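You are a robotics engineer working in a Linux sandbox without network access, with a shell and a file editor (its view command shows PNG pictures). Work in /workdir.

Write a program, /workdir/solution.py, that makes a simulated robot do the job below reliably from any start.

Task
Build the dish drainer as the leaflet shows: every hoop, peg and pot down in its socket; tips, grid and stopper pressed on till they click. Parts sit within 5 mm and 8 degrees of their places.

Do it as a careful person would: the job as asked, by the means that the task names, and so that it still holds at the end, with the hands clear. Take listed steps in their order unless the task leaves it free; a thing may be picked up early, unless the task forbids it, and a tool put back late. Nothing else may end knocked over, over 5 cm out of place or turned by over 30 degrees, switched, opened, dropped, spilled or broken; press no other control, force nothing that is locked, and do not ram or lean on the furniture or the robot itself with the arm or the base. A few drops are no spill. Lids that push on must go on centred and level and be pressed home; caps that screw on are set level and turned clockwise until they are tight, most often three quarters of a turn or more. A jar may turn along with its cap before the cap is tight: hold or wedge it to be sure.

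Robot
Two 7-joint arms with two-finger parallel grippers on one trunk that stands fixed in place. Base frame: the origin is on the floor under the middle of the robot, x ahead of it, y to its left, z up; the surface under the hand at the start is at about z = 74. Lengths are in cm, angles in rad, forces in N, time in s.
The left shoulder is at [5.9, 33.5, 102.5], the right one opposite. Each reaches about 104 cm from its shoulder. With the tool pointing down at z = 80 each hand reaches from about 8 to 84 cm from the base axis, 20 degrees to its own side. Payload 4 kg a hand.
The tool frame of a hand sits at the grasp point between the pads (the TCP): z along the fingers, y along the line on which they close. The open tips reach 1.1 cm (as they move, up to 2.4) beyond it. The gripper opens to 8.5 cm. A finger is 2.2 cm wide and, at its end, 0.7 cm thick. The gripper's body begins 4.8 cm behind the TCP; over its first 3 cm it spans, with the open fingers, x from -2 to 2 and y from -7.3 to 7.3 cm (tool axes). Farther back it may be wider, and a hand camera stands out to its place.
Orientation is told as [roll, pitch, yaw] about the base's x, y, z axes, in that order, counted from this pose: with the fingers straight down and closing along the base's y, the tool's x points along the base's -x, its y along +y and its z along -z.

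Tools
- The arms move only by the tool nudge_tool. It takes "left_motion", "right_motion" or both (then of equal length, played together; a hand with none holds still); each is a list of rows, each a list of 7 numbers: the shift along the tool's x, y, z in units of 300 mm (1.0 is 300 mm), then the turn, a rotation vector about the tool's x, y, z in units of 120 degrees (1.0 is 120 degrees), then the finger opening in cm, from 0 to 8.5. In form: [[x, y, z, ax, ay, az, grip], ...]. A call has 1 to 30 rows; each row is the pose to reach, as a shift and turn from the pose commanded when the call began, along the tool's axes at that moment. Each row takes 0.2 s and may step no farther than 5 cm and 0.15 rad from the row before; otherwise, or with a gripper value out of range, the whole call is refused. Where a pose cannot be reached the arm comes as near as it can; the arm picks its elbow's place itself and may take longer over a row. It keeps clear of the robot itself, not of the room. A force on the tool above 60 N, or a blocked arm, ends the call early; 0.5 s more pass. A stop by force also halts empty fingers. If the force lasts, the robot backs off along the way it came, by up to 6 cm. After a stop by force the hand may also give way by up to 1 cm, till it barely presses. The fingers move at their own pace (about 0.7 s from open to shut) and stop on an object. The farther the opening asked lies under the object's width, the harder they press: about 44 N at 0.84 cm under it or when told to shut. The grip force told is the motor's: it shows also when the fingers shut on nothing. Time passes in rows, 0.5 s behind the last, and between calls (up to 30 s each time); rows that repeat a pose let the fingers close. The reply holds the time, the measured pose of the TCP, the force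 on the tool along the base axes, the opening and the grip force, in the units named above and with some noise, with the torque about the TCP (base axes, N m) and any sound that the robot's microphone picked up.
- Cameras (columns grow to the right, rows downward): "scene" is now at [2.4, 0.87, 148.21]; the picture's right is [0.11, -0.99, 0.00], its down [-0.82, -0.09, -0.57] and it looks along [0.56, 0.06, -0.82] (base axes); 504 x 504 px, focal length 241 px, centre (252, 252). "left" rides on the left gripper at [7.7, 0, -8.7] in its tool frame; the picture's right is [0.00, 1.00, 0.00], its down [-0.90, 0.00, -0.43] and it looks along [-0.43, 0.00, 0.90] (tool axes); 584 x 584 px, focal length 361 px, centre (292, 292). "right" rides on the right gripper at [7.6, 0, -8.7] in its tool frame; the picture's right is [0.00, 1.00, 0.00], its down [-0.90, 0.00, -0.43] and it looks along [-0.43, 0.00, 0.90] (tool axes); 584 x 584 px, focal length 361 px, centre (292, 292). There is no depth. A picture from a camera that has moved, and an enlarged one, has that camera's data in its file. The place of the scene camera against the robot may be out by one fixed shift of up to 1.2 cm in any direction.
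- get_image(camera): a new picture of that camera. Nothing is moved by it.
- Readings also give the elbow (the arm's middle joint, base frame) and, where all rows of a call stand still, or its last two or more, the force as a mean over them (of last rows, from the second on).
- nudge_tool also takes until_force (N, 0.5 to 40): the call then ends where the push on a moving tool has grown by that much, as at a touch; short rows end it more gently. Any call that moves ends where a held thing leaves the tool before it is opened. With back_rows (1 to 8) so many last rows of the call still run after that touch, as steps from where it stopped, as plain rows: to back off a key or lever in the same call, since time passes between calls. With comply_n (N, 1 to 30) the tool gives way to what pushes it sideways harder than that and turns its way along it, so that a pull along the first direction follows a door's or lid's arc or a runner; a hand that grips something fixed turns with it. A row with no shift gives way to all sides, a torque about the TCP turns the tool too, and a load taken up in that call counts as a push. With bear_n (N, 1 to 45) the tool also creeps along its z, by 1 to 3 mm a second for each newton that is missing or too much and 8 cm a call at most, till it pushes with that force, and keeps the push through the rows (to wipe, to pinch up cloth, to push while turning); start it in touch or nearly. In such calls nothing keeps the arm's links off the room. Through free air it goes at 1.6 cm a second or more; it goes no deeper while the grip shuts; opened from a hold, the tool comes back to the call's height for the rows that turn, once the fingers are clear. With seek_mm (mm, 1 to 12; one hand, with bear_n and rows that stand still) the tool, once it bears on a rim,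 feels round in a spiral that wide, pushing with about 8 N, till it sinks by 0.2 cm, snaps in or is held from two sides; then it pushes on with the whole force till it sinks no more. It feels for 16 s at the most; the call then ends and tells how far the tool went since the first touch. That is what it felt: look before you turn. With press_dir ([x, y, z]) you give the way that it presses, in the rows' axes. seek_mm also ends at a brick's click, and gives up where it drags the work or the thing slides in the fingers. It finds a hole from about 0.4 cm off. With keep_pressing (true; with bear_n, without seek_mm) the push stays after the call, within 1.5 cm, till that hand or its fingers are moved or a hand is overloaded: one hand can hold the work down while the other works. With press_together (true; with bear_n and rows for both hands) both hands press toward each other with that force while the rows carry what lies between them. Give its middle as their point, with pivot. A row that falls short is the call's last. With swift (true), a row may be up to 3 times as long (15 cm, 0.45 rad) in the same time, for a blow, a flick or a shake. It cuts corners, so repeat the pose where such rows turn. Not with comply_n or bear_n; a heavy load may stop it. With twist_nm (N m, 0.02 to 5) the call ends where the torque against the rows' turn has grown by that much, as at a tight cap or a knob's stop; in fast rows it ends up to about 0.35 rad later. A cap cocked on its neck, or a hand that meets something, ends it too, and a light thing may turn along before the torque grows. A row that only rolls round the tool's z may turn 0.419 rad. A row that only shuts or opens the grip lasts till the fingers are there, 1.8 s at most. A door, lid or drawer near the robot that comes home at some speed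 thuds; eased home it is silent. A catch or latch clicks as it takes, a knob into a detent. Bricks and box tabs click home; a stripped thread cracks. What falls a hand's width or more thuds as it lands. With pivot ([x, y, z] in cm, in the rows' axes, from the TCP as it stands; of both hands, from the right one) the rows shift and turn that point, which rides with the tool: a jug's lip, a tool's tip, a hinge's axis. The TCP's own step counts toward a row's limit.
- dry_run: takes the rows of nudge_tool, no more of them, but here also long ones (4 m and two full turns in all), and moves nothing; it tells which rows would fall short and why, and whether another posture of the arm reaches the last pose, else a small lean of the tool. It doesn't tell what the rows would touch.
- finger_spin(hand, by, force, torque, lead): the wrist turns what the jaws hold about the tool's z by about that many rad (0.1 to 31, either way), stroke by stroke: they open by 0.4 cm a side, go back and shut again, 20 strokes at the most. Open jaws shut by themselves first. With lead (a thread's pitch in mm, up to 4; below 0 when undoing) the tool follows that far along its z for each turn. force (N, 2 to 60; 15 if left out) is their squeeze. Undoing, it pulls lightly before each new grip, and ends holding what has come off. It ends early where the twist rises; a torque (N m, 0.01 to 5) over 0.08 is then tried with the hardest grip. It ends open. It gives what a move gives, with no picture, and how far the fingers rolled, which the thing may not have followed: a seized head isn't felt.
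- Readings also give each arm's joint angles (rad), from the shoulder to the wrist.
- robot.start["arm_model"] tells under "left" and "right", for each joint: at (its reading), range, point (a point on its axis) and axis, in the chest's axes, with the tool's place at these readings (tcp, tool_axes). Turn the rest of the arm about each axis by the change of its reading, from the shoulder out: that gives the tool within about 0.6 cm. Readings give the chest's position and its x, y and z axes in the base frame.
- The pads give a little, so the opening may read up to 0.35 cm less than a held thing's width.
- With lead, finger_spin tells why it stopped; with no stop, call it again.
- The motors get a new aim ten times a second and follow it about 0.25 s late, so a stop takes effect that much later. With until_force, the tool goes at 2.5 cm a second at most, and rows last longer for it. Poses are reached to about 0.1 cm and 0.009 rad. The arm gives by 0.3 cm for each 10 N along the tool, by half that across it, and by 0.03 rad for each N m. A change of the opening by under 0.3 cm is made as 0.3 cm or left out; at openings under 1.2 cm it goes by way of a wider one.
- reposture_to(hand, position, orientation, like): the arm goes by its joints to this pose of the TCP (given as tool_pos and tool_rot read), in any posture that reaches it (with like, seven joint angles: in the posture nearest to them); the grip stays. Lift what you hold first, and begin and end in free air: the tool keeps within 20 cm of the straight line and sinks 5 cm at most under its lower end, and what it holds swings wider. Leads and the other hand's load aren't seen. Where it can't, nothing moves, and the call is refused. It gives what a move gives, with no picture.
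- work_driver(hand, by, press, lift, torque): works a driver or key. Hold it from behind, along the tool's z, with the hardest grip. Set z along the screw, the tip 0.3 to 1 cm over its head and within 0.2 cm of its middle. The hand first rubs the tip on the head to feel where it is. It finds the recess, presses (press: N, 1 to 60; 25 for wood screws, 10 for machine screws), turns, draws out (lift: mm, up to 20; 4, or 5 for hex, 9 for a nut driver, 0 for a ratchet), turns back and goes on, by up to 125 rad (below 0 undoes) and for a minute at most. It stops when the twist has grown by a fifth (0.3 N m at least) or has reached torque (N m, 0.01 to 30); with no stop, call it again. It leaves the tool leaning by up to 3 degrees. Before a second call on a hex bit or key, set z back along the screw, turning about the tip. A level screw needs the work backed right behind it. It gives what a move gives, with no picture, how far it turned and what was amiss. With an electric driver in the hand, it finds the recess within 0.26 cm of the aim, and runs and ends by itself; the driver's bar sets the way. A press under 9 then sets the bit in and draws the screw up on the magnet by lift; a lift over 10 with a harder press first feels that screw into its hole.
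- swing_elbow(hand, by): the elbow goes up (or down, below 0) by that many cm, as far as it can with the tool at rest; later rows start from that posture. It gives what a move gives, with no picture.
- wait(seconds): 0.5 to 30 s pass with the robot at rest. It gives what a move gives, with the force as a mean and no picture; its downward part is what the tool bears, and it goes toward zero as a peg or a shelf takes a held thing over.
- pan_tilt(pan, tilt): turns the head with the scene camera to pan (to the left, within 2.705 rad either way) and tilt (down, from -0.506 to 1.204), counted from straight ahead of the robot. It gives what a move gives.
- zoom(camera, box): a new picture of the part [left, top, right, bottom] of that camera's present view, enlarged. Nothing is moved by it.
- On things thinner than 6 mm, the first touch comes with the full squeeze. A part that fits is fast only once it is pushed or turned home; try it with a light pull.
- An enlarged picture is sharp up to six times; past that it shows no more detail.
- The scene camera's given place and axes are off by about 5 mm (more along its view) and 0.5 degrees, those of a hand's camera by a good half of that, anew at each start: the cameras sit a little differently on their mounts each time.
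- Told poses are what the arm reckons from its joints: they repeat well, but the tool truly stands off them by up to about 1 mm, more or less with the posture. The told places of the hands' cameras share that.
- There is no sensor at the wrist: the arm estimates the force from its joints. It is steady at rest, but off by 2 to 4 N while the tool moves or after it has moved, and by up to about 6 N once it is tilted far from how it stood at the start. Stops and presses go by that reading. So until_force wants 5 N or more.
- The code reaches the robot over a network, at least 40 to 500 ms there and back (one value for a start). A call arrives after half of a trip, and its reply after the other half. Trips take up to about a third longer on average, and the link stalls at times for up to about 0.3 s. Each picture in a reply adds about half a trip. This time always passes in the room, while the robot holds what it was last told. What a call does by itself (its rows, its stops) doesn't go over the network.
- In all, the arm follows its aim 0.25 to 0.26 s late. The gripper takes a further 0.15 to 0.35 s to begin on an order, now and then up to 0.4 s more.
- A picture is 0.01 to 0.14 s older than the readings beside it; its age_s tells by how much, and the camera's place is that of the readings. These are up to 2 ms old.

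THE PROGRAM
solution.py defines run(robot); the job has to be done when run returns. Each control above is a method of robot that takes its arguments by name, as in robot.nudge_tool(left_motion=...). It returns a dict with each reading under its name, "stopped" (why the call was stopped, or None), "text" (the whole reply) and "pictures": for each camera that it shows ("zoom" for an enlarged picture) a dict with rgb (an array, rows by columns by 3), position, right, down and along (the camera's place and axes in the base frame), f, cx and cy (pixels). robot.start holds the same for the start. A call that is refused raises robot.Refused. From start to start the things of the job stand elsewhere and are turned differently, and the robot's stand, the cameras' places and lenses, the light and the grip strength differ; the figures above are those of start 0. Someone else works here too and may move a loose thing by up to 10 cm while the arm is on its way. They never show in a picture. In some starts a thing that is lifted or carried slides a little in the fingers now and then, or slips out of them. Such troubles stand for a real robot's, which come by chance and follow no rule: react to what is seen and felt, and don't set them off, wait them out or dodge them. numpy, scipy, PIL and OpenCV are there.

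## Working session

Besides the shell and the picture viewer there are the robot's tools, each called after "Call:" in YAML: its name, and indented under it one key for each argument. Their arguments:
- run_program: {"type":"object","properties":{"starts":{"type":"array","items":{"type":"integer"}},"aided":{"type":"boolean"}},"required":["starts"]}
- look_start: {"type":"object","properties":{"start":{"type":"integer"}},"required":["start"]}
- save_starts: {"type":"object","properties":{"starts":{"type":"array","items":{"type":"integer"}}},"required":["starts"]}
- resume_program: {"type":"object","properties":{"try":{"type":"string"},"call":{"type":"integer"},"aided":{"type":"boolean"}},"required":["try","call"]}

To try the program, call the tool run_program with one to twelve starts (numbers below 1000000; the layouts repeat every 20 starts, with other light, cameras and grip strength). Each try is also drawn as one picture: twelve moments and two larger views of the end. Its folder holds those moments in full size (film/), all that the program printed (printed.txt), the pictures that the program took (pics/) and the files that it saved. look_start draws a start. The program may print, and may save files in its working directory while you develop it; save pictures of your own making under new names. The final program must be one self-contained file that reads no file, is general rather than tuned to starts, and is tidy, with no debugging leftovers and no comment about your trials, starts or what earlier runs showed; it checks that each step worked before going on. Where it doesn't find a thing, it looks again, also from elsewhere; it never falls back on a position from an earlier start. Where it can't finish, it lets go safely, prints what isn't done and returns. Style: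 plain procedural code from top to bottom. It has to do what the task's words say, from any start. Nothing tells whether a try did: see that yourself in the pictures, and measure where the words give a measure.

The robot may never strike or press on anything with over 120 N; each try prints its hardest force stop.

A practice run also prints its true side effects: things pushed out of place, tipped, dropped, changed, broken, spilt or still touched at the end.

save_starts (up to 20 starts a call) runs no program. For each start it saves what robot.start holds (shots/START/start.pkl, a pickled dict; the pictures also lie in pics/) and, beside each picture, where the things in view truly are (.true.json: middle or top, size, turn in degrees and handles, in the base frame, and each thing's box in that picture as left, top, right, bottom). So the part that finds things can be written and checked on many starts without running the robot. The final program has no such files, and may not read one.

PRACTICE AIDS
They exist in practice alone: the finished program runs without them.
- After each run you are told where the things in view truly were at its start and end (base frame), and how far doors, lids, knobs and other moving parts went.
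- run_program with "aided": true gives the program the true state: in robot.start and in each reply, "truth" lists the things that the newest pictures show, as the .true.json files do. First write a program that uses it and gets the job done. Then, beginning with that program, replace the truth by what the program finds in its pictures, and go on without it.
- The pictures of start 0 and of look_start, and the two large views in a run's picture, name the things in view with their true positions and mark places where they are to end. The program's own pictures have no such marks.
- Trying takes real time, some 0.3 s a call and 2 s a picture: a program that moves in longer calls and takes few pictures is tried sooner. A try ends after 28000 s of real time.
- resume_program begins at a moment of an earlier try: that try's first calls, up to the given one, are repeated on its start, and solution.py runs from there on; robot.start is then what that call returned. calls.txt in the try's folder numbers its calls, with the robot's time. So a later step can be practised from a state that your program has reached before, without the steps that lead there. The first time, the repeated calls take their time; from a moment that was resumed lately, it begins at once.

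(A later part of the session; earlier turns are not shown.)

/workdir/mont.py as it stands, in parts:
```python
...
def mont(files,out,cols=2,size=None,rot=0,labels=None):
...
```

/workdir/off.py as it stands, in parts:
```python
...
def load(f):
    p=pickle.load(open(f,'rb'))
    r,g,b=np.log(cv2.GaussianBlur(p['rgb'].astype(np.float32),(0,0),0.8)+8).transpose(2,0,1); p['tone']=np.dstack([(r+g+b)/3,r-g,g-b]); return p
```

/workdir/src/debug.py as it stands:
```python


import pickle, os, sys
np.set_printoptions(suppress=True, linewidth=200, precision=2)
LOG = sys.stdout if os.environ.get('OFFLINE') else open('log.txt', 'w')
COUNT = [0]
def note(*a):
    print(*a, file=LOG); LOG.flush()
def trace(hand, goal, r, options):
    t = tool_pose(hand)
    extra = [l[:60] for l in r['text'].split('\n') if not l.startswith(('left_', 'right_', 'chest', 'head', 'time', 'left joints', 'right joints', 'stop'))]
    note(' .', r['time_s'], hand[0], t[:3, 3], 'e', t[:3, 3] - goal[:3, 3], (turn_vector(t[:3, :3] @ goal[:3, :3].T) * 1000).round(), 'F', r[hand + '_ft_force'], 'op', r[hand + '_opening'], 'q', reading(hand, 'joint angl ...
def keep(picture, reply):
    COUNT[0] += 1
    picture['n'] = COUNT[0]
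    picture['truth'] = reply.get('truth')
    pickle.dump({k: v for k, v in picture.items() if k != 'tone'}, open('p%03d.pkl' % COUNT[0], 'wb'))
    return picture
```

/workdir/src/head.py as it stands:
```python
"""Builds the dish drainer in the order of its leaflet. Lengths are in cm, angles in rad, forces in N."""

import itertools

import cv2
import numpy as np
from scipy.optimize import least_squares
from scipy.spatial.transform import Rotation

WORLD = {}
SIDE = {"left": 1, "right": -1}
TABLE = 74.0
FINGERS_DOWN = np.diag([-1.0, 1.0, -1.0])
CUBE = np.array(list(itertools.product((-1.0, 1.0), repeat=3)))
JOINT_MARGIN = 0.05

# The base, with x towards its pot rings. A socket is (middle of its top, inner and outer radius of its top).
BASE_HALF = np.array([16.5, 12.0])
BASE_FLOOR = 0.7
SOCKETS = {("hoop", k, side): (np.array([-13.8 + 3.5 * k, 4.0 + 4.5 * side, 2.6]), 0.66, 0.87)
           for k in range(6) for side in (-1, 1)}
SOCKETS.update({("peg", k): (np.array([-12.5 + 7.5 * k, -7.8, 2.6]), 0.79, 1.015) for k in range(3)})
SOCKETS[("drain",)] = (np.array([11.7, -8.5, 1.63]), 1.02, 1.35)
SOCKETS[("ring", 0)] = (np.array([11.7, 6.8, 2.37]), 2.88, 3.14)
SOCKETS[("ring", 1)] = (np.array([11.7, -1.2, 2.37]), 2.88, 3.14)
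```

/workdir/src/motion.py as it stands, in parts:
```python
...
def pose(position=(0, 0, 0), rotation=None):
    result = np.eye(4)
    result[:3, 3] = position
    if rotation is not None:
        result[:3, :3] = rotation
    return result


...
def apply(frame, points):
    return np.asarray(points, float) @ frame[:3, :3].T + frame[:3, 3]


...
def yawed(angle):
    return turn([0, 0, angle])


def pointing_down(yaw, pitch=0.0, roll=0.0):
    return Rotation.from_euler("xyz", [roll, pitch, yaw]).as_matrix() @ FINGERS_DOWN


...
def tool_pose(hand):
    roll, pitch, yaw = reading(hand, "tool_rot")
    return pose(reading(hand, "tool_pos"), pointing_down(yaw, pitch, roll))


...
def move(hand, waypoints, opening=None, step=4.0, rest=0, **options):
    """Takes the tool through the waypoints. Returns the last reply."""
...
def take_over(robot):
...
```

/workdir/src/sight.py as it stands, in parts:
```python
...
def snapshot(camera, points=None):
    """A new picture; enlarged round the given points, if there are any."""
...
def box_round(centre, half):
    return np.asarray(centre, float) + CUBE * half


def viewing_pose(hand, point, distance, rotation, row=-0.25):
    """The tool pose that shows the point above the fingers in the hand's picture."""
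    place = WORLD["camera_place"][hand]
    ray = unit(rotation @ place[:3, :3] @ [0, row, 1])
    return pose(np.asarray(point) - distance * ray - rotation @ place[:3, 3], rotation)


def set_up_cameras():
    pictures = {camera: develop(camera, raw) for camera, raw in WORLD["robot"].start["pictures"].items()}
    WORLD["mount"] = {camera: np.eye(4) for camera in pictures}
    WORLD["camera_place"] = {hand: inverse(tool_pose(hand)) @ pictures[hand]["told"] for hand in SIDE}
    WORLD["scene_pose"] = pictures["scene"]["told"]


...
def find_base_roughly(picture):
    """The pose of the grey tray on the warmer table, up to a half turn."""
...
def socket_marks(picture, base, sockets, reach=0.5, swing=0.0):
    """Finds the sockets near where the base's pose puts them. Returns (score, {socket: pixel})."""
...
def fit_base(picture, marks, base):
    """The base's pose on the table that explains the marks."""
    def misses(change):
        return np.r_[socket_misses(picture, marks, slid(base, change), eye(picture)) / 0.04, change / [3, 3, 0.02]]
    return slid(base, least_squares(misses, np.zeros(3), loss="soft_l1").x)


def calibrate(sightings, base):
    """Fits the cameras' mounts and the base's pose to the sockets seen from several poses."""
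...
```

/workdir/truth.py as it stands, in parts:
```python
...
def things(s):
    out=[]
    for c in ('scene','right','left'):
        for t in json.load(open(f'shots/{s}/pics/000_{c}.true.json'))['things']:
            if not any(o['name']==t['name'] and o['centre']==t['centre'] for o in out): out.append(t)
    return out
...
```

```bash
cd /workdir; cat src/sight.py; cat off.py truth.py mont.py
```

```text
# ---------------------------------------------------------------- pictures

def develop(camera, raw):
    """A picture with its camera's told pose and the robot's state at that moment."""
    axes = np.array([raw["right"], raw["down"], raw["along"]], float).T
    picture = dict(camera=camera, f=raw["f"], centre=np.array([raw["cx"], raw["cy"]], float),
                   told=pose(raw["position"], Rotation.from_matrix(axes).as_matrix()),
                   rgb=np.asarray(raw["rgb"], np.uint8), size=len(raw["rgb"]),
                   tools={hand: tool_pose(hand) for hand in SIDE},
                   joints={hand: reading(hand, "joint angles") for hand in SIDE},
                   openings={hand: float(reading(hand, "opening")) for hand in SIDE})
    red, green, blue = np.log(cv2.GaussianBlur(picture["rgb"].astype(np.float32), (0, 0), 0.8) + 8).transpose(2, 0, 1)
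    picture["tone"] = np.dstack([(red + green + blue) / 3, red - green, green - blue])
    return picture


def eye(picture):
    return picture["told"] @ WORLD["mount"][picture["camera"]]


def project(picture, points, frame=None):
    local = apply(inverse(eye(picture) if frame is None else frame), points)
    return picture["centre"] + picture["f"] * local[..., :2] / np.maximum(local[..., 2:], 0.5)


def on_level(picture, pixels, height):
    """Where the rays through these pixels meet a level plane."""
    frame = eye(picture)
    flat = (np.asarray(pixels, float) - picture["centre"]) / picture["f"]
    rays = np.concatenate([flat, np.ones_like(flat[..., :1])], -1) @ frame[:3, :3].T
    return frame[:3, 3] + rays * (height - frame[2, 3]) / np.minimum(rays[..., 2:], -0.05)


def in_frame(picture, pixels, margin=2):
    return ((pixels > margin) & (pixels < picture["size"] - margin)).all(-1)


def sample(image, pixels):
    grid = (np.asarray(pixels) - 0.5).astype(np.float32)
    flat = grid.reshape(-1, 2)
    padded = np.pad(flat, ((0, -len(flat) % 1024), (0, 0))).reshape(-1, 1024, 2)
    values = cv2.remap(image, padded, None, cv2.INTER_LINEAR, borderMode=cv2.BORDER_REPLICATE)
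    return values.reshape(-1, *image.shape[2:])[:len(flat)].reshape(grid.shape[:-1] + image.shape[2:])


def level_grid(xs, ys, height):
    return np.stack(np.broadcast_arrays(xs[:, None], ys[None, :], height), -1).astype(float)


def snapshot(camera, points=None):
    """A new picture; enlarged round the given points, if there are any."""
    raw = WORLD["robot"].start["pictures"][camera]
    if points is not None:
        size = len(raw["rgb"])
        told = WORLD["scene_pose"] if camera == "scene" else tool_pose(camera) @ WORLD["camera_place"][camera]
        view = dict(centre=np.array([raw["cx"], raw["cy"]]), f=raw["f"])
        pixels = np.clip(project(view, points, told @ WORLD["mount"][camera]), 0, size)
        low, high = pixels.min(0), pixels.max(0)
        half = np.clip((high - low).max() / 2, size / 12, size / 2)
        if half < 0.45 * size:
            middle = np.clip((low + high) / 2, half, size - half)
            reply = order("zoom", camera=camera, box=[*map(float, middle - half), *map(float, middle + half)])
            return keep(develop(camera, reply["pictures"]["zoom"]), reply)
    reply = order("get_image", camera=camera)
    return keep(develop(camera, reply["pictures"][camera]), reply)


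def box_round(centre, half):
    return np.asarray(centre, float) + CUBE * half


def viewing_pose(hand, point, distance, rotation, row=-0.25):
    """The tool pose that shows the point above the fingers in the hand's picture."""
    place = WORLD["camera_place"][hand]
    ray = unit(rotation @ place[:3, :3] @ [0, row, 1])
    return pose(np.asarray(point) - distance * ray - rotation @ place[:3, 3], rotation)


def set_up_cameras():
    pictures = {camera: develop(camera, raw) for camera, raw in WORLD["robot"].start["pictures"].items()}
    WORLD["mount"] = {camera: np.eye(4) for camera in pictures}
    WORLD["camera_place"] = {hand: inverse(tool_pose(hand)) @ pictures[hand]["told"] for hand in SIDE}
    WORLD["scene_pose"] = pictures["scene"]["told"]


# ---------------------------------------------------------------- the base

def find_base_roughly(picture):
    """The pose of the grey tray on the warmer table, up to a half turn."""
    cell = 0.5
    xs, ys = np.arange(0, 110, cell), np.arange(-60, 70, cell)
    pixels = project(picture, level_grid(xs, ys, TABLE + 1.2))
    warmth = sample(picture["tone"], pixels)[..., 1:].sum(-1)
    wood = np.percentile(warmth[60:160, 40:-40], 70)
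    greyness = (np.clip((wood - warmth) / 0.2, 0, 2) - 1).astype(np.float32) * in_frame(picture, pixels)
    span = np.arange(-48, 49) * cell
    best = (-np.inf, None)
    for angle in np.radians(np.arange(0, 180, 3)):
        local = np.abs(level_grid(span, span, 0) @ yawed(angle))[..., :2] - BASE_HALF
        edge = local.max(-1)
        inner, outer = (edge < 0) & (edge > -2.5), (edge > 0.5) & (edge < 2.5)
        kernel = inner / inner.sum() - outer / outer.sum() + 0.5 * (edge < 0) / (edge < 0).sum()
        score = cv2.filter2D(greyness, -1, kernel.astype(np.float32), borderType=cv2.BORDER_CONSTANT)
        i, j = np.unravel_index(score.argmax(), score.shape)
        if score[i, j] > best[0]:
            best = (score[i, j], pose([xs[i], ys[j], TABLE], yawed(angle)))
    return best[1] if best[0] > 1.0 else None


def ring_response(picture, base, socket, reach, cell):
    """How well a socket's bright top ring fits at each place within reach of where it should be."""
    centre, inner, outer = SOCKETS[socket]
    span = np.arange(-round((outer + 0.2) / cell), round((outer + 0.2) / cell) + 1) * cell
    wide = np.arange(-(len(span) // 2 + round(reach / cell)), len(span) // 2 + round(reach / cell) + 1) * cell
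    pixels = project(picture, apply(base, level_grid(wide, wide, 0) + centre))
    patch = cv2.GaussianBlur(sample(picture["tone"][..., 0].copy(), pixels), (0, 0), 0.8)
    slopes = np.array(np.gradient(patch, cell))
    slopes = slopes / (np.hypot(*slopes) + 0.8) * in_frame(picture, pixels)
    offsets = level_grid(span, span, 0)[..., :2]
    radius = np.linalg.norm(offsets, axis=-1) + 1e-9
    profile = np.exp(-(radius - inner) ** 2 / 0.005) / inner - np.exp(-(radius - outer) ** 2 / 0.005) / outer
    profile /= np.abs(profile).sum()
    return sum(cv2.matchTemplate(slopes[k].astype(np.float32), (profile * offsets[..., k] / radius).astype(np.float32),
                                 cv2.TM_CCORR) for k in (0, 1))


def socket_marks(picture, base, sockets, reach=0.5, swing=0.0):
    """Finds the sockets near where the base's pose puts them. Returns (score, {socket: pixel})."""
    cell = 0.05
    if not sockets:
        return 0.0, {}
    slack = int(np.ceil(swing * 17 / cell)) + 5
    steps = round(reach / cell)
    maps = [ring_response(picture, base, socket, (steps + slack) * cell, cell) for socket in sockets]
    widened = [cv2.dilate(cv2.GaussianBlur(m, (0, 0), 1.0), np.ones((5, 5))) for m in maps]
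    centres = np.array([SOCKETS[socket][0] for socket in sockets])
    best = (-np.inf, None)
    for angle in np.linspace(-swing, swing, 2 * int(swing / 0.008) + 1):
        corners = np.round((centres @ yawed(angle).T - centres)[:, :2] / cell).astype(int) + slack
        total = sum(m[i:i + 2 * steps + 1, j:j + 2 * steps + 1] for m, (i, j) in zip(widened, corners))
        if total.max() > best[0]:
            best = (total.max(), corners + np.unravel_index(total.argmax(), total.shape))
    marks = {}
    for socket, centre, response, (i, j) in zip(sockets, centres, maps, best[1]):
        window = response[i - 4:i + 5, j - 4:j + 5]
        di, dj = np.unravel_index(window.argmax(), window.shape)
        i, j = i + di - 4, j + dj - 4
        if response[i, j] > 0.2:
            peak = np.array([i + vertex(*response[i - 1:i + 2, j]), j + vertex(*response[i, j - 1:j + 2])])
            marks[socket] = project(picture, apply(base, centre + [*(peak - steps - slack) * cell, 0]))
    return best[0] / len(sockets), marks


def vertex(before, peak, after):
    """Offset of the top of a parabola through three equally spaced values."""
    return np.clip((before - after) / (2 * np.minimum(before - 2 * peak + after, -1e-9)), -1, 1)


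def socket_misses(picture, marks, base, frame):
    """Sideways misses of the marks, in cm at the sockets."""
    points = apply(base, [SOCKETS[socket][0] for socket in marks])
    scale = np.linalg.norm(points - frame[:3, 3], axis=1, keepdims=True) / picture["f"]
    return ((project(picture, points, frame) - np.array(list(marks.values()))) * scale).ravel()


def slid(base, change):
    return pose(base[:3, 3] + [change[0], change[1], 0], yawed(change[2]) @ base[:3, :3])


def fit_base(picture, marks, base):
    """The base's pose on the table that explains the marks."""
    def misses(change):
        return np.r_[socket_misses(picture, marks, slid(base, change), eye(picture)) / 0.04, change / [3, 3, 0.02]]
    return slid(base, least_squares(misses, np.zeros(3), loss="soft_l1").x)


def calibrate(sightings, base):
    """Fits the cameras' mounts and the base's pose to the sockets seen from several poses."""
    cameras = sorted({picture["camera"] for picture, _ in sightings})

    def unpack(values):
        mounts = values[3:3 + 6 * len(cameras)].reshape(-1, 6)
        return slid(base, values[:3]), dict(zip(cameras, mounts)), values[3 + 6 * len(cameras):].reshape(-1, 3)

    def misses(values):
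        moved, mounts, sags = unpack(values)
        result = [sags.ravel() / 0.06]
        for camera, mount in mounts.items():
            result.append(mount / ([1.2] * 3 + [0.012] * 3 if camera == "scene" else [0.25, 0.25, 0.5] + [0.005] * 3))
        for (picture, marks), sag in zip(sightings, sags):
            mount = mounts[picture["camera"]]
            frame = shifted(picture["told"] @ pose(mount[:3], turn(mount[3:])), sag)
            result.append(socket_misses(picture, marks, moved, frame) / 0.025)
        return np.concatenate(result)

    start = np.zeros(3 + 6 * len(cameras) + 3 * len(sightings))
    start = least_squares(misses, start, x_scale="jac").x
    fit = least_squares(misses, start, loss="soft_l1", x_scale="jac")
    base, mounts, sags = unpack(fit.x)
    WORLD["mount"].update({camera: pose(mount[:3], turn(mount[3:])) for camera, mount in mounts.items()})
    note("calibration", np.median(np.abs(fit.fun)), {c: (m * [1, 1, 1, 1000, 1000, 1000]).round(2) for c, m in mounts.items()}, np.abs(sags).max())
    return base
import os,pickle,glob,sys,time
os.environ['OFFLINE']='1'
for f in 'head motion sight parts plan job debug'.split():
    if os.path.exists(f'/workdir/src/{f}.py'): exec(compile(open(f'/workdir/src/{f}.py').read(),f'/workdir/src/{f}.py','exec'))
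from mont import mont
import truth
def fake(s):
    class R: start=pickle.load(open(f'shots/{s%20}/start.pkl','rb'))
    take_over(R); set_up_cameras(); return R
def load(f):
    p=pickle.load(open(f,'rb'))
    r,g,b=np.log(cv2.GaussianBlur(p['rgb'].astype(np.float32),(0,0),0.8)+8).transpose(2,0,1); p['tone']=np.dstack([(r+g+b)/3,r-g,g-b]); return p
import json,glob
def things(s):
    out=[]
    for c in ('scene','right','left'):
        for t in json.load(open(f'shots/{s}/pics/000_{c}.true.json'))['things']:
            if not any(o['name']==t['name'] and o['centre']==t['centre'] for o in out): out.append(t)
    return out
if __name__=='__main__':
  for s in range(20):
    print('---',s)
    ts=things(s)
    for t in ts:
        if 'hoop' in t['name'] and t is not [x for x in ts if 'hoop' in x['name']][0]: continue
        if 'glass' in t['name'] and t is not [x for x in ts if 'glass' in x['name']][0]: continue
        print('  ',t['name'],t['centre'],t['size'] if s<2 or 'stop' in t['name'] else '',t['yaw'],t['tilt'],t['foot_top_z'],{k:v for k,v in t.items() if k not in('name','centre','size','yaw','tilt','foot_top_z','box')} or '')
import sys
from PIL import Image, ImageDraw
def mont(files,out,cols=2,size=None,rot=0,labels=None):
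    ims=[Image.open(f).convert('RGB') if isinstance(f,str) else Image.fromarray(f) for f in files]
    if rot: ims=[i.rotate(rot) for i in ims]
    if size: ims=[i.resize((size,int(size*i.height/i.width)),Image.LANCZOS) for i in ims]
    w=max(i.width for i in ims);h=max(i.height for i in ims)
    W=Image.new('RGB',(w*cols,h*((len(ims)+cols-1)//cols)))
    for k,i in enumerate(ims):
        l=labels[k] if labels else (files[k].split('/')[-1] if isinstance(files[k],str) else str(k))
        d=ImageDraw.Draw(i); d.rectangle([0,0,6*len(l)+4,12],fill=0); d.text((2,0),l,fill=(255,255,0))
        W.paste(i,((k%cols)*w,(k//cols)*h))
    W.save(out)
if __name__=='__main__':
    mont(sys.argv[4:],sys.argv[1],int(sys.argv[2]),int(sys.argv[3]) or None)
```

View /workdir/start0/pics/000_scene.png

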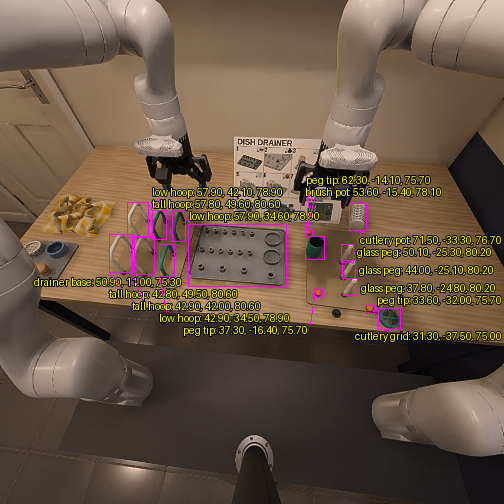

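```bash
cd /workdir; cat t5.py; cat exp.py | head -40; python3 -c "
import truth
for t in truth.things(0): print({k:v for k,v in t.items() if k!='box'})
" | cut -c1-260; ls shots/0 shots/0/pics
```

```text
exec(open('off.py').read())
for s in range(20):
    R=fake(s); p=develop('scene',R.start['pictures']['scene']); t0=time.time(); b=find_base_roughly(p); t=truth.things(s)[0]
    print(s,b[:2,3]-t['centre'][:2],round((np.degrees(np.arctan2(b[1,0],b[0,0]))-t['yaw']+90)%180-90),end=' | ')
fake(0); S=[]
def old(f,cam): return develop(cam,pickle.load(open(f'runs/005_start0/{f}.pkl','rb'))[0])
b=find_base_roughly(old('scene','scene')); p=old('scene_base','scene'); t0=time.time()
res=[(socket_marks(p,b@pose(rotation=yawed(a)),list(SOCKETS),1.5,0.06),a) for a in (0,np.pi)]; print([(r[0][0],len(r[0][1])) for r in res],time.time()-t0)
(sc,m),a=max(res,key=lambda r:r[0][0]); b=fit_base(p,m,b@pose(rotation=yawed(a))); S.append((p,m))
for h in SIDE:
    for k in range(3):
        p=old(f'cal_{h}{k}',h); sc,m=socket_marks(p,b,list(SOCKETS),3,0.04); print(sc,len(m)); S.append((p,m))
t0=time.time(); b=calibrate(S,b); print(b[:3,3],np.degrees(np.arctan2(b[1,0],b[0,0])),time.time()-t0)
def tipz(op): return 1.1+np.sqrt(5.75**2-(op/2-.57)**2)-4.4
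def run(robot):
    take_over(robot)
    T=robot.start['truth']
    g=lambda n:[t for t in T if t['name']==n]
    bt=g('drainer base')[0]; B=pose([*bt['centre'][:2],74],yawed(np.radians(bt['yaw'])))
    def near(name,X):
        ts=[t for t in WORLD['reading']['truth'] if t['name']==name]
        return min(ts,key=lambda t:np.linalg.norm(np.array(t['centre'])[:2]-X[:2])) if ts else None
    SHOW=np.array([42,-12,112.])
    def park(h): move(h,[shifted(WORLD['aim'][h],[0,0,max(0,104-WORLD['aim'][h][2,3])]),pose([35,SIDE[h]*45,106],pointing_down(SIDE[h]*0.7))])
    def helper():
        move('left',[view_pose(SHOW+[0,0,-3],26,pointing_down(-0.6,0)@np.eye(3))])
    def do(hand,name,foot,width,hold,target,yaw0,yaw1,entry,click,show=None,roll=0):
        say('==',name,foot,target)
        R0=pointing_down(yaw0,0,roll); R1=pointing_down(yaw1,0,roll)
        off=lambda R:np.array([0,0,hold])-R[:,2]*tipz(width)
        G=pose(foot+off(R0),R0); up=104
        move(hand,[pose([*G[:2,3],up],R0)],min(8.5,width+1.4)); move(hand,[shifted(G,[0,0,3])],rest=1); move(hand,[G],step=1,until_force=10)
        set_fingers(hand,0)
        move(hand,[shifted(G,[0,0,3])],step=1); move(hand,[pose([*G[:2,3],up],R0)])
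        if show:
            move(hand,[pose(SHOW,pointing_down(0))],rest=1)
            zoom_on(hand,apply(tool_pose(hand),[0,0,2.4+hold/2]),max(3,hold*.7),show+'_own')
            zoom_on('left',apply(tool_pose(hand),[0,0,2.4+hold/2-.5]),max(2.2,hold*.6+1.5),show+'_side')
            move(hand,[pose(SHOW,pointing_down(0,0,0.7))],rest=1)
            zoom_on('left',apply(tool_pose(hand),[0,0,2.4+hold]),max(2.2,width*.7),show+'_under')
        P=pose(target+off(R1),R1)
        move(hand,[pose([*P[:2,3],up],R1)]); move(hand,[shifted(P,[0,0,entry+.7])],rest=1)
        t=near(name,target); say('  truth above',t and (t['centre'],t['yaw'],t['tilt'],t['foot_top_z']))
        if t:
            c=np.array(t['centre']); P=shifted(P,[target[0]-c[0],target[1]-c[1],0]); move(hand,[shifted(P,[0,0,entry+.6])])
        move(hand,[shifted(P,[0,0,-.6])],step=0.3,until_force=10)
        t=near(name,target); say('  truth in',t and (t['centre'],t['yaw'],t['tilt'],t['foot_top_z']))
        for n in ((15,25,35,45) if click else (15,)):
            r=move(hand,[WORLD['aim'][hand]],rest=4,bear_n=n)
            t=near(name,target); say('  truth pressed',t and (t['centre'],t['yaw'],t['tilt'],t['foot_top_z']))
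            if 'click' in r['text']: break
        set_fingers(hand,width+1.0)
        move(hand,[shifted(WORLD['aim'][hand],[0,0,3])],step=1); move(hand,[pose([*P[:2,3],up],R1)])
{'name': 'drainer base', 'centre': [50.9, 11.0, 75.3], 'size': [33.0, 24.0, 2.6], 'yaw': -90.0, 'tilt': 0, 'foot_top_z': [74.0, 76.6]}
{'name': 'tall hoop', 'centre': [42.8, 49.5, 80.6], 'size': [1.2, 10.6, 11.6], 'yaw': -90.0, 'tilt': 0, 'foot_top_z': [74.8, 86.4]}
{'name': 'tall hoop', 'centre': [57.8, 49.6, 80.6], 'size': [1.2, 10.6, 11.6], 'yaw': -90.0, 'tilt': 0, 'foot_top_z': [74.8, 86.4]}
{'name': 'tall hoop', 'centre': [42.9, 42.0, 80.6], 'size': [1.2, 10.6, 11.6], 'yaw': -90.0, 'tilt': 0, 'foot_top_z': [74.8, 86.4]}
{'name': 'low hoop', 'centre': [57.9, 42.1, 78.9], 'size': [1.2, 10.6, 8.3], 'yaw': -90.0, 'tilt': 0, 'foot_top_z': [74.8, 83.1]}
{'name': 'low hoop', 'centre': [42.9, 34.5, 78.9], 'size': [1.2, 10.6, 8.3], 'yaw': -90.0, 'tilt': 0, 'foot_top_z': [74.8, 83.1]}
{'name': 'low hoop', 'centre': [57.9, 34.6, 78.9], 'size': [1.2, 10.6, 8.3], 'yaw': -90.0, 'tilt': 0, 'foot_top_z': [74.8, 83.1]}
{'name': 'glass peg', 'centre': [37.8, -24.8, 80.2], 'size': [1.5, 1.5, 10.8], 'yaw': -92.0, 'tilt': 0, 'foot_top_z': [74.8, 85.6]}
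{'name': 'glass peg', 'centre': [44.0, -25.1, 80.2], 'size': [1.5, 1.5, 10.8], 'yaw': -92.0, 'tilt': 0, 'foot_top_z': [74.8, 85.6]}
{'name': 'glass peg', 'centre': [50.1, -25.3, 80.2], 'size': [1.5, 1.5, 10.8], 'yaw': -92.0, 'tilt': 0, 'foot_top_z': [74.8, 85.6]}
{'name': 'cutlery pot', 'centre': [71.5, -33.3, 76.7], 'size': [5.3, 5.3, 9.8], 'yaw': -102.0, 'tilt': 90, 'foot_top_z': [73.3, 80.0]}
{'name': 'brush pot', 'centre': [53.6, -15.4, 78.1], 'size': [5.3, 5.3, 6.6], 'yaw': 29.0, 'tilt': 0, 'foot_top_z': [74.8, 81.4]}
{'name': 'peg tip', 'centre': [62.3, -14.1, 75.7], 'size': [2.1, 2.1, 1.8], 'yaw': -178.0, 'tilt': 0, 'foot_top_z': [74.8, 76.6]}
{'name': 'peg tip', 'centre': [37.3, -16.4, 75.7], 'size': [2.1, 2.1, 1.8], 'yaw': -103.0, 'tilt': 0, 'foot_top_z': [74.8, 76.6]}
{'name': 'peg tip', 'centre': [33.6, -32.0, 75.7], 'size': [2.1, 2.1, 1.8], 'yaw': -97.0, 'tilt': 0, 'foot_top_z': [74.8, 76.6]}
{'name': 'cutlery grid', 'centre': [31.3, -37.5, 75.0], 'size': [6.0, 6.0, 1.2], 'yaw': 90.0, 'tilt': 8, 'foot_top_z': [73.8, 76.2]}
shots/0:
pics
start.pkl

shots/0/pics:
000_left.json
000_left.png
000_left.true.json
000_right.json
000_right.png
000_right.true.json
000_scene.json
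000_scene.png
000_scene.true.json
```

```bash
cd /workdir; python3 - <<'E'
import pickle,numpy as np
np.set_printoptions(suppress=True,precision=2,linewidth=200)
s=pickle.load(open('shots/0/start.pkl','rb'))
for k,v in s['arm_model']['right'].items(): print(k,np.array(v).tolist())
print([k for k in s])
E
cat > build.sh <<'E'
#!/bin/bash
# usage: build.sh [extra files...]  (debug build)
cd /workdir
cat src/head.py src/debug.py src/motion.py src/sight.py $(ls src/parts.py src/plan.py src/job.py 2>/dev/null) "$@" > solution.py
python3 -c "import ast;ast.parse(open('solution.py').read())" && wc -l solution.py
E
chmod +x build.sh
cat > survey_exp.py <<'E'

def park_pose(hand):
    return pose([30, SIDE[hand] * 52, 108], pointing_down(SIDE[hand] * 0.7))

def tag(p, name):
    note('PIC', p['n'], name)
    return p

def run(robot):
    take_over(robot); set_up_cameras()
    for hand in SIDE: move(hand, [park_pose(hand)], step=4.8)
    p = tag(snapshot('scene'), 'scene')
    base = find_base_roughly(p)
    p = tag(snapshot('scene', apply(base, box_round([0, 0, 1], [19, 14, 1]))), 'scene_base')
    tries = [(socket_marks(p, b, list(SOCKETS), 1.5, 0.06), b) for b in (base, base @ pose(rotation=yawed(np.pi)))]
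    (score, marks), base = max(tries, key=lambda t: t[0][0])
    note('flip', [t[0][0] for t in tries], len(marks))
    base = fit_base(p, marks, base)
    S = [(p, marks)]
    c = base[:3, 3]
    tag(snapshot('scene', box_round([c[0], 42, 79], [18, 18, 5])), 'scene_left')
    tag(snapshot('scene', box_round([c[0] - 12, -26, 76], [17, 24, 2])), 'scene_near')
    tag(snapshot('scene', box_round([c[0] + 14, -26, 76], [17, 24, 2])), 'scene_far')
    tag(snapshot('scene', box_round([c[0] + 22, c[1], 85], [10, 24, 14])), 'scene_leaflet')
    seen = []
    for hand in SIDE:
        s = SIDE[hand]
        for k, yaw in enumerate((0.3, 1.6, 2.9)):
            move(hand, [viewing_pose(hand, c + [0, 0, 2], 38, pointing_down(s * yaw), -0.15)], step=4.8, rest=1)
            p = tag(snapshot(hand), 'cal_%s%d' % (hand, k))
            score, marks = socket_marks(p, base, list(SOCKETS), 3, 0.04)
            note(score, len(marks)); S.append((p, marks))
        for k, yaw in enumerate((2.9, 1.6, 0.3)):
            move(hand, [viewing_pose(hand, [c[0], 41 if s > 0 else -25, 76], 46, pointing_down(s * yaw), -0.15)], step=4.8, rest=1)
            p = tag(snapshot(hand), 'over_%s%d' % (hand, k))
            seen += p['truth']
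        if hand == 'left':
            hoops = [t for t in p['truth'] if 'hoop' in t['name']]
            for t in (hoops[0], hoops[-1]):
                move(hand, [viewing_pose(hand, t['centre'], 30, pointing_down(0.8))], step=4.8, rest=1)
                tag(snapshot(hand, box_round(t['centre'], 6)), 'close_hoop')
            move(hand, [park_pose(hand)], step=4.8)
    base = calibrate(S, base)
    pickle.dump((base, WORLD['mount']), open('calib.pkl', 'wb'))
    todo = []
    for t in seen:
        if any(n in t['name'] for n in ('tip', 'stopper', 'grid', 'pot', 'peg')) and not any(o['name'] == t['name'] and np.allclose(o['centre'], t['centre'], atol=0.5) for o in todo):
            todo.append(t)
    todo = [t for t in todo if t['name'] != 'glass peg'] + [t for t in todo if t['name'] == 'glass peg'][:1]
    while todo:
        t = min(todo, key=lambda t: np.linalg.norm(t['centre'] - tool_pose('right')[:3, 3])); todo.remove(t)
        for yaw in (-0.6, -1.7)[::1 if len(todo) % 2 else -1]:
            move('right', [viewing_pose('right', t['centre'], 31, pointing_down(yaw))], step=4.8, rest=1)
            tag(snapshot('right', box_round(t['centre'], max(t['size']) / 2 + 2)), 'close_' + t['name'].replace(' ', '_'))
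E
./build.sh survey_exp.py
```

```text
at [0.19932, 0.36093, -0.47508, 1.34774, 0.16162, 1.47044, 2.47959]
range [[-3.05433, 3.05433], [-2.19911, 2.19911], [-3.05433, 3.05433], [0.03491, 2.53073], [-3.05433, 3.05433], [-2.04204, 2.04204], [-3.05433, 3.05433]]
point [[6.0, -33.0, -12.84], [6.11, -33.53, 0.0], [13.51, -32.68, 19.68], [20.41, -30.71, 39.47], [36.37, -17.42, 37.51], [44.66, -10.91, 36.45], [44.65, -10.87, 19.71]]
axis [[0.0, 0.0, 1.0], [-0.198, 0.9802, 0.0], [-0.3461, -0.0699, -0.9356], [-0.5955, 0.7869, 0.1615], [-0.7836, -0.6134, 0.0992], [-0.6163, 0.7875, 0.0013], [0.0, -0.0017, 1.0]]
slides [False, False, False, False, False, False, False]
tcp [44.65, -10.85, 5.5]
tool_axes [[-1.0, -0.002, 0.0], [-0.002, 1.0, 0.0017], [0.0, 0.0017, -1.0]]
['stopped', 'text', 'time_s', 'left_tool_pos', 'left_tool_rot', 'left_ft_force', 'left_wrist_torque', 'left_opening', 'left_gripper_force', 'left_joint angles', 'left_elbow', 'right_tool_pos', 'right_tool_rot', 'right_ft_force', 'right_wrist_torque', 'right_opening', 'right_gripper_force', 'right_joint angles', 'right_elbow', 'chest position', 'chest axes', 'head pan, tilt', 'pictures', 'arm_model']
455 solution.py
```

Call:
run_program:
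  starts: [21,22,23]
  aided: true

```text
start 21: the program ran to its end; ended at 95 s after 65 calls; force stops 0; side effects: none; picture: runs/007_start21/film.png
truly, at the start (base frame, cm): drainer base middle [36.9, 3.4, 75.3], turned -86.0 degrees; tall hoop middle [30.6, 45.4, 80.6], turned -88.0 degrees; tall hoop middle [45.6, 45.8, 80.6], turned -88.0 degrees; tall hoop middle [30.8, 37.9, 80.6], turned -88.0 degrees; low hoop middle [45.8, 38.3, 78.9], turned -88.0 degrees; low hoop middle [31.0, 30.4, 78.9], turned -88.0 degrees; low hoop middle [46.0, 30.8, 78.9], turned -88.0 degrees; glass peg middle [27.0, -29.5, 80.2], turned -90.0 degrees; glass peg middle [33.2, -29.5, 80.2], turned -90.0 degrees; glass peg middle [39.4, -29.5, 80.2], turned -90.0 degrees; cutlery pot middle [60.5, -31.6, 76.7], turned 87.0 degrees; brush pot middle [41.4, -21.5, 78.1], turned -63.0 degrees; peg tip middle [21.3, -20.5, 74.9], turned 59.0 degrees; peg tip middle [46.4, -36.1, 75.7], turned 79.0 degrees; peg tip middle [19.5, -25.7, 74.9], turned -133.0 degrees; cutlery grid middle [33.1, -39.8, 75.4], turned 26.0 degrees
truly, at the end (base frame, cm): drainer base middle [36.9, 3.4, 75.3], turned -86.0 degrees; tall hoop middle [30.6, 45.4, 80.6], turned -88.0 degrees; tall hoop middle [45.6, 45.8, 80.6], turned -88.0 degrees; tall hoop middle [30.8, 37.9, 80.6], turned -88.0 degrees; low hoop middle [45.8, 38.3, 78.9], turned -88.0 degrees; low hoop middle [31.0, 30.4, 78.9], turned -88.0 degrees; low hoop middle [46.0, 30.8, 78.9], turned -88.0 degrees; glass peg middle [27.0, -29.5, 80.2], turned -90.0 degrees; glass peg middle [33.2, -29.5, 80.2], turned -90.0 degrees; glass peg middle [39.4, -29.5, 80.2], turned -90.0 degrees; cutlery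 pot middle [60.5, -31.6, 76.7], turned 87.0 degrees; brush pot middle [41.4, -21.5, 78.1], turned -63.0 degrees; peg tip middle [21.3, -20.5, 74.9], turned 59.0 degrees; peg tip middle [46.4, -36.1, 75.7], turned 79.0 degrees; peg tip middle [19.5, -25.7, 74.9], turned -133.0 degrees; cutlery grid middle [33.1, -39.8, 75.4], turned 26.0 degrees

start 22: the program ran to its end; ended at 80 s after 65 calls; force stops 0; side effects: none; picture: runs/007_start22/film.png
truly, at the start (base frame, cm): drainer base middle [36.3, 1.0, 75.3], turned -177.0 degrees; tall hoop middle [31.1, 45.5, 80.6], turned -93.0 degrees; tall hoop middle [46.1, 44.8, 80.6], turned -93.0 degrees; tall hoop middle [30.8, 38.0, 80.6], turned -93.0 degrees; low hoop middle [45.8, 37.3, 78.9], turned -93.0 degrees; low hoop middle [30.4, 30.5, 78.9], turned -93.0 degrees; low hoop middle [45.4, 29.8, 78.9], turned -93.0 degrees; glass peg middle [27.6, -27.9, 80.2], turned -96.0 degrees; glass peg middle [33.8, -28.6, 80.2], turned -96.0 degrees; glass peg middle [40.0, -29.3, 80.2], turned -96.0 degrees; cutlery pot middle [56.2, -42.0, 79.3], turned 165.0 degrees; brush pot middle [35.4, -17.1, 78.1], turned 87.0 degrees; peg tip middle [22.6, -23.3, 75.3], turned -126.0 degrees; peg tip middle [34.0, -25.1, 75.7], turned 84.0 degrees; peg tip middle [44.3, -29.6, 75.7], turned 158.0 degrees; cutlery grid middle [54.3, -30.0, 75.4], turned 20.0 degrees
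truly, at the end (base frame, cm): drainer base middle [36.3, 1.0, 75.3], turned -177.0 degrees; tall hoop middle [31.1, 45.5, 80.6], turned -93.0 degrees; tall hoop middle [46.1, 44.8, 80.6], turned -93.0 degrees; tall hoop middle [30.8, 38.0, 80.6], turned -93.0 degrees; low hoop middle [45.8, 37.3, 78.9], turned -93.0 degrees; low hoop middle [30.4, 30.5, 78.9], turned -93.0 degrees; low hoop middle [45.4, 29.8, 78.9], turned -93.0 degrees; glass peg middle [27.6, -27.9, 80.2], turned -96.0 degrees; glass peg middle [33.8, -28.6, 80.2], turned -96.0 degrees; glass peg middle [40.0, -29.3, 80.2], turned -96.0 degrees; cutlery pot middle [56.2, -42.0, 79.3], turned 165.0 degrees; brush pot middle [35.4, -17.1, 78.1], turned 87.0 degrees; peg tip middle [22.6, -23.3, 75.3], turned -126.0 degrees; peg tip middle [34.0, -25.1, 75.7], turned 84.0 degrees; peg tip middle [44.3, -29.6, 75.7], turned 158.0 degrees; cutlery grid middle [54.3, -30.0, 75.4], turned 20.0 degrees

start 23: the program ran to its end; ended at 108 s after 65 calls; force stops 0; side effects: none; picture: runs/007_start23/film.png
truly, at the start (base frame, cm): drainer base middle [48.3, 1.7, 75.3], turned 173.0 degrees; tall hoop middle [41.3, 38.8, 80.6], turned -94.0 degrees; tall hoop middle [56.2, 37.7, 80.6], turned -94.0 degrees; tall hoop middle [40.7, 31.3, 80.6], turned -94.0 degrees; low hoop middle [55.7, 30.2, 78.9], turned -94.0 degrees; low hoop middle [40.1, 23.8, 78.9], turned -94.0 degrees; low hoop middle [55.1, 22.7, 78.9], turned -94.0 degrees; glass peg middle [35.4, -26.9, 80.2], turned -95.0 degrees; glass peg middle [41.6, -27.4, 80.2], turned -95.0 degrees; glass peg middle [47.8, -27.9, 80.2], turned -95.0 degrees; cutlery pot middle [56.1, -30.1, 79.7], turned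 -94.0 degrees; brush pot middle [60.9, -19.8, 78.1], turned 176.0 degrees; peg tip middle [43.7, -16.4, 75.7], turned 9.0 degrees; peg tip middle [47.6, -21.8, 75.7], turned 72.0 degrees; peg tip middle [63.5, -44.9, 75.0], turned -177.0 degrees; cutlery grid middle [45.6, -39.3, 75.4], turned 81.0 degrees
truly, at the end (base frame, cm): drainer base middle [48.3, 1.7, 75.3], turned 173.0 degrees; tall hoop middle [41.3, 38.8, 80.6], turned -94.0 degrees; tall hoop middle [56.2, 37.7, 80.6], turned -94.0 degrees; tall hoop middle [40.7, 31.3, 80.6], turned -94.0 degrees; low hoop middle [55.7, 30.2, 78.9], turned -94.0 degrees; low hoop middle [40.1, 23.8, 78.9], turned -94.0 degrees; low hoop middle [55.1, 22.7, 78.9], turned -94.0 degrees; glass peg middle [35.4, -26.9, 80.2], turned -95.0 degrees; glass peg middle [41.6, -27.4, 80.2], turned -95.0 degrees; glass peg middle [47.8, -27.9, 80.2], turned -95.0 degrees; cutlery pot middle [56.1, -30.1, 79.7], turned -94.0 degrees; brush pot middle [60.9, -19.8, 78.1], turned 176.0 degrees; peg tip middle [63.5, -44.9, 75.0], turned -177.0 degrees; cutlery grid middle [45.6, -39.3, 75.4], turned 81.0 degrees; drain stopper middle [62.1, -32.6, 76.1], turned 20.0 degrees; drying board middle [46.9, -27.8, 75.2], turned -95.0 degrees
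```

```bash
cd /workdir; ls runs
```

```text
002_start0
003_start0
004_start0
005_start0
006_start4
007_start21
007_start22
007_start23
```

```bash
cd /workdir; grep -v '^ \.' runs/007_start21/log.txt | tr '\n' ';' | cut -c1-1500; echo; cat >> off.py <<'E'
def pics(run):
    out={}
    for l in open(f'{run}/log.txt'):
        if l.startswith('PIC'):
            _,n,name=l.split(); out.setdefault(name,[]).append(f'{run}/p{int(n):03d}.pkl')
    return out
E
python3 - <<'E'
exec(open('off.py').read())
P=pics('runs/007_start21')
names=['scene','scene_left','scene_near','scene_far','scene_leaflet','over_right0','over_right1','over_right2','over_left1']
mont([load(P[n][0])['rgb'] for n in names],'v/a.png',3,500,labels=names)
E
```

```text
PIC 1 scene;PIC 2 scene_base;flip [np.float32(0.09926071), np.float32(0.47255245)] 18;PIC 3 scene_left;PIC 4 scene_near;PIC 5 scene_far;PIC 6 scene_leaflet;PIC 7 cal_left0;0.4917089 18;PIC 8 cal_left1;0.51298815 18;PIC 9 cal_left2;0.49340233 18;PIC 10 over_left0;PIC 11 over_left1;PIC 12 over_left2;PIC 13 close_hoop;PIC 14 close_hoop;PIC 15 cal_right0;0.46037537 18;PIC 16 cal_right1;0.46136868 18;PIC 17 cal_right2;0.45343006 18;PIC 18 over_right0;PIC 19 over_right1;PIC 20 over_right2;calibration 0.2706935483913891 {'left': array([ 0.02,  0.12,  0.05, -1.36, -0.39, -2.24]), 'right': array([ 0.01,  0.02, -0.08, -0.75, -4.4 , -1.12]), 'scene': array([ 0.02,  0.65, -0.82, -4.85, 10.51,  2.37])} 0.07606034865166225;PIC 21 close_glass_peg;PIC 22 close_glass_peg;PIC 23 close_cutlery_grid;PIC 24 close_cutlery_grid;PIC 25 close_peg_tip;PIC 26 close_peg_tip;PIC 27 close_cutlery_pot;PIC 28 close_cutlery_pot;PIC 29 close_brush_pot;PIC 30 close_brush_pot;PIC 31 close_peg_tip;PIC 32 close_peg_tip;PIC 33 close_peg_tip;PIC 34 close_peg_tip;
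```

View /workdir/v/a.png

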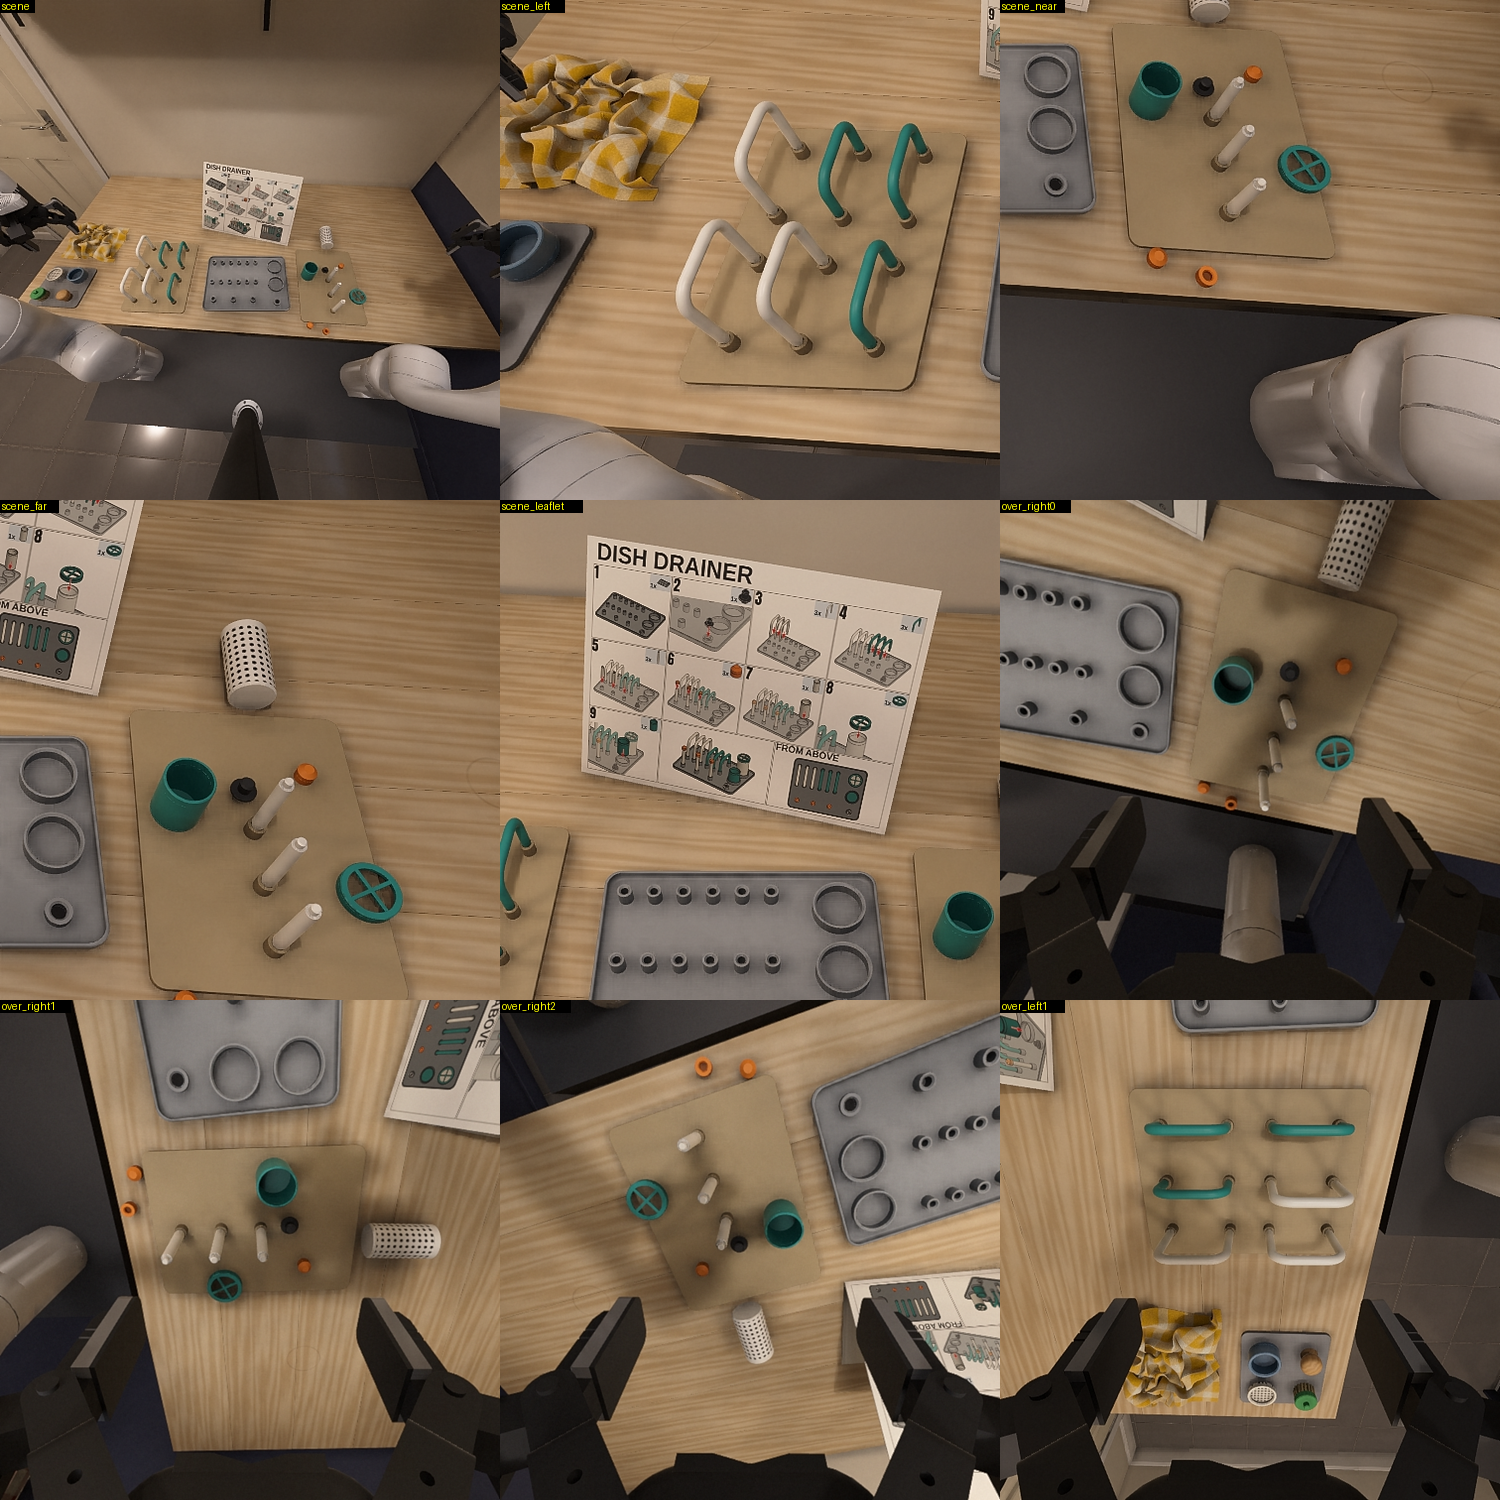

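```bash
cd /workdir; python3 - <<'E'
exec(open('off.py').read())
for run in ('runs/007_start21','runs/007_start22'):
  P=pics(run); seen={}
  for n,fs in P.items():
    for f in fs:
        for t in pickle.load(open(f,'rb'))['truth'] or []:
            if not any(k in t['name'] for k in ('hoop','peg','pot','grid','base')):
                seen.setdefault(t['name'],[t,[]])[1].append(n)
  for k,(t,ns) in seen.items(): print({a:b for a,b in t.items() if a!='box'},sorted(set(ns)))
E
```

```text
{'name': 'drain stopper', 'centre': [43.8, -28.9, 76.1], 'size': [2.8, 2.8, 2.6], 'yaw': -14.0, 'tilt': 0, 'foot_top_z': [74.8, 77.4]} ['cal_right2']
```

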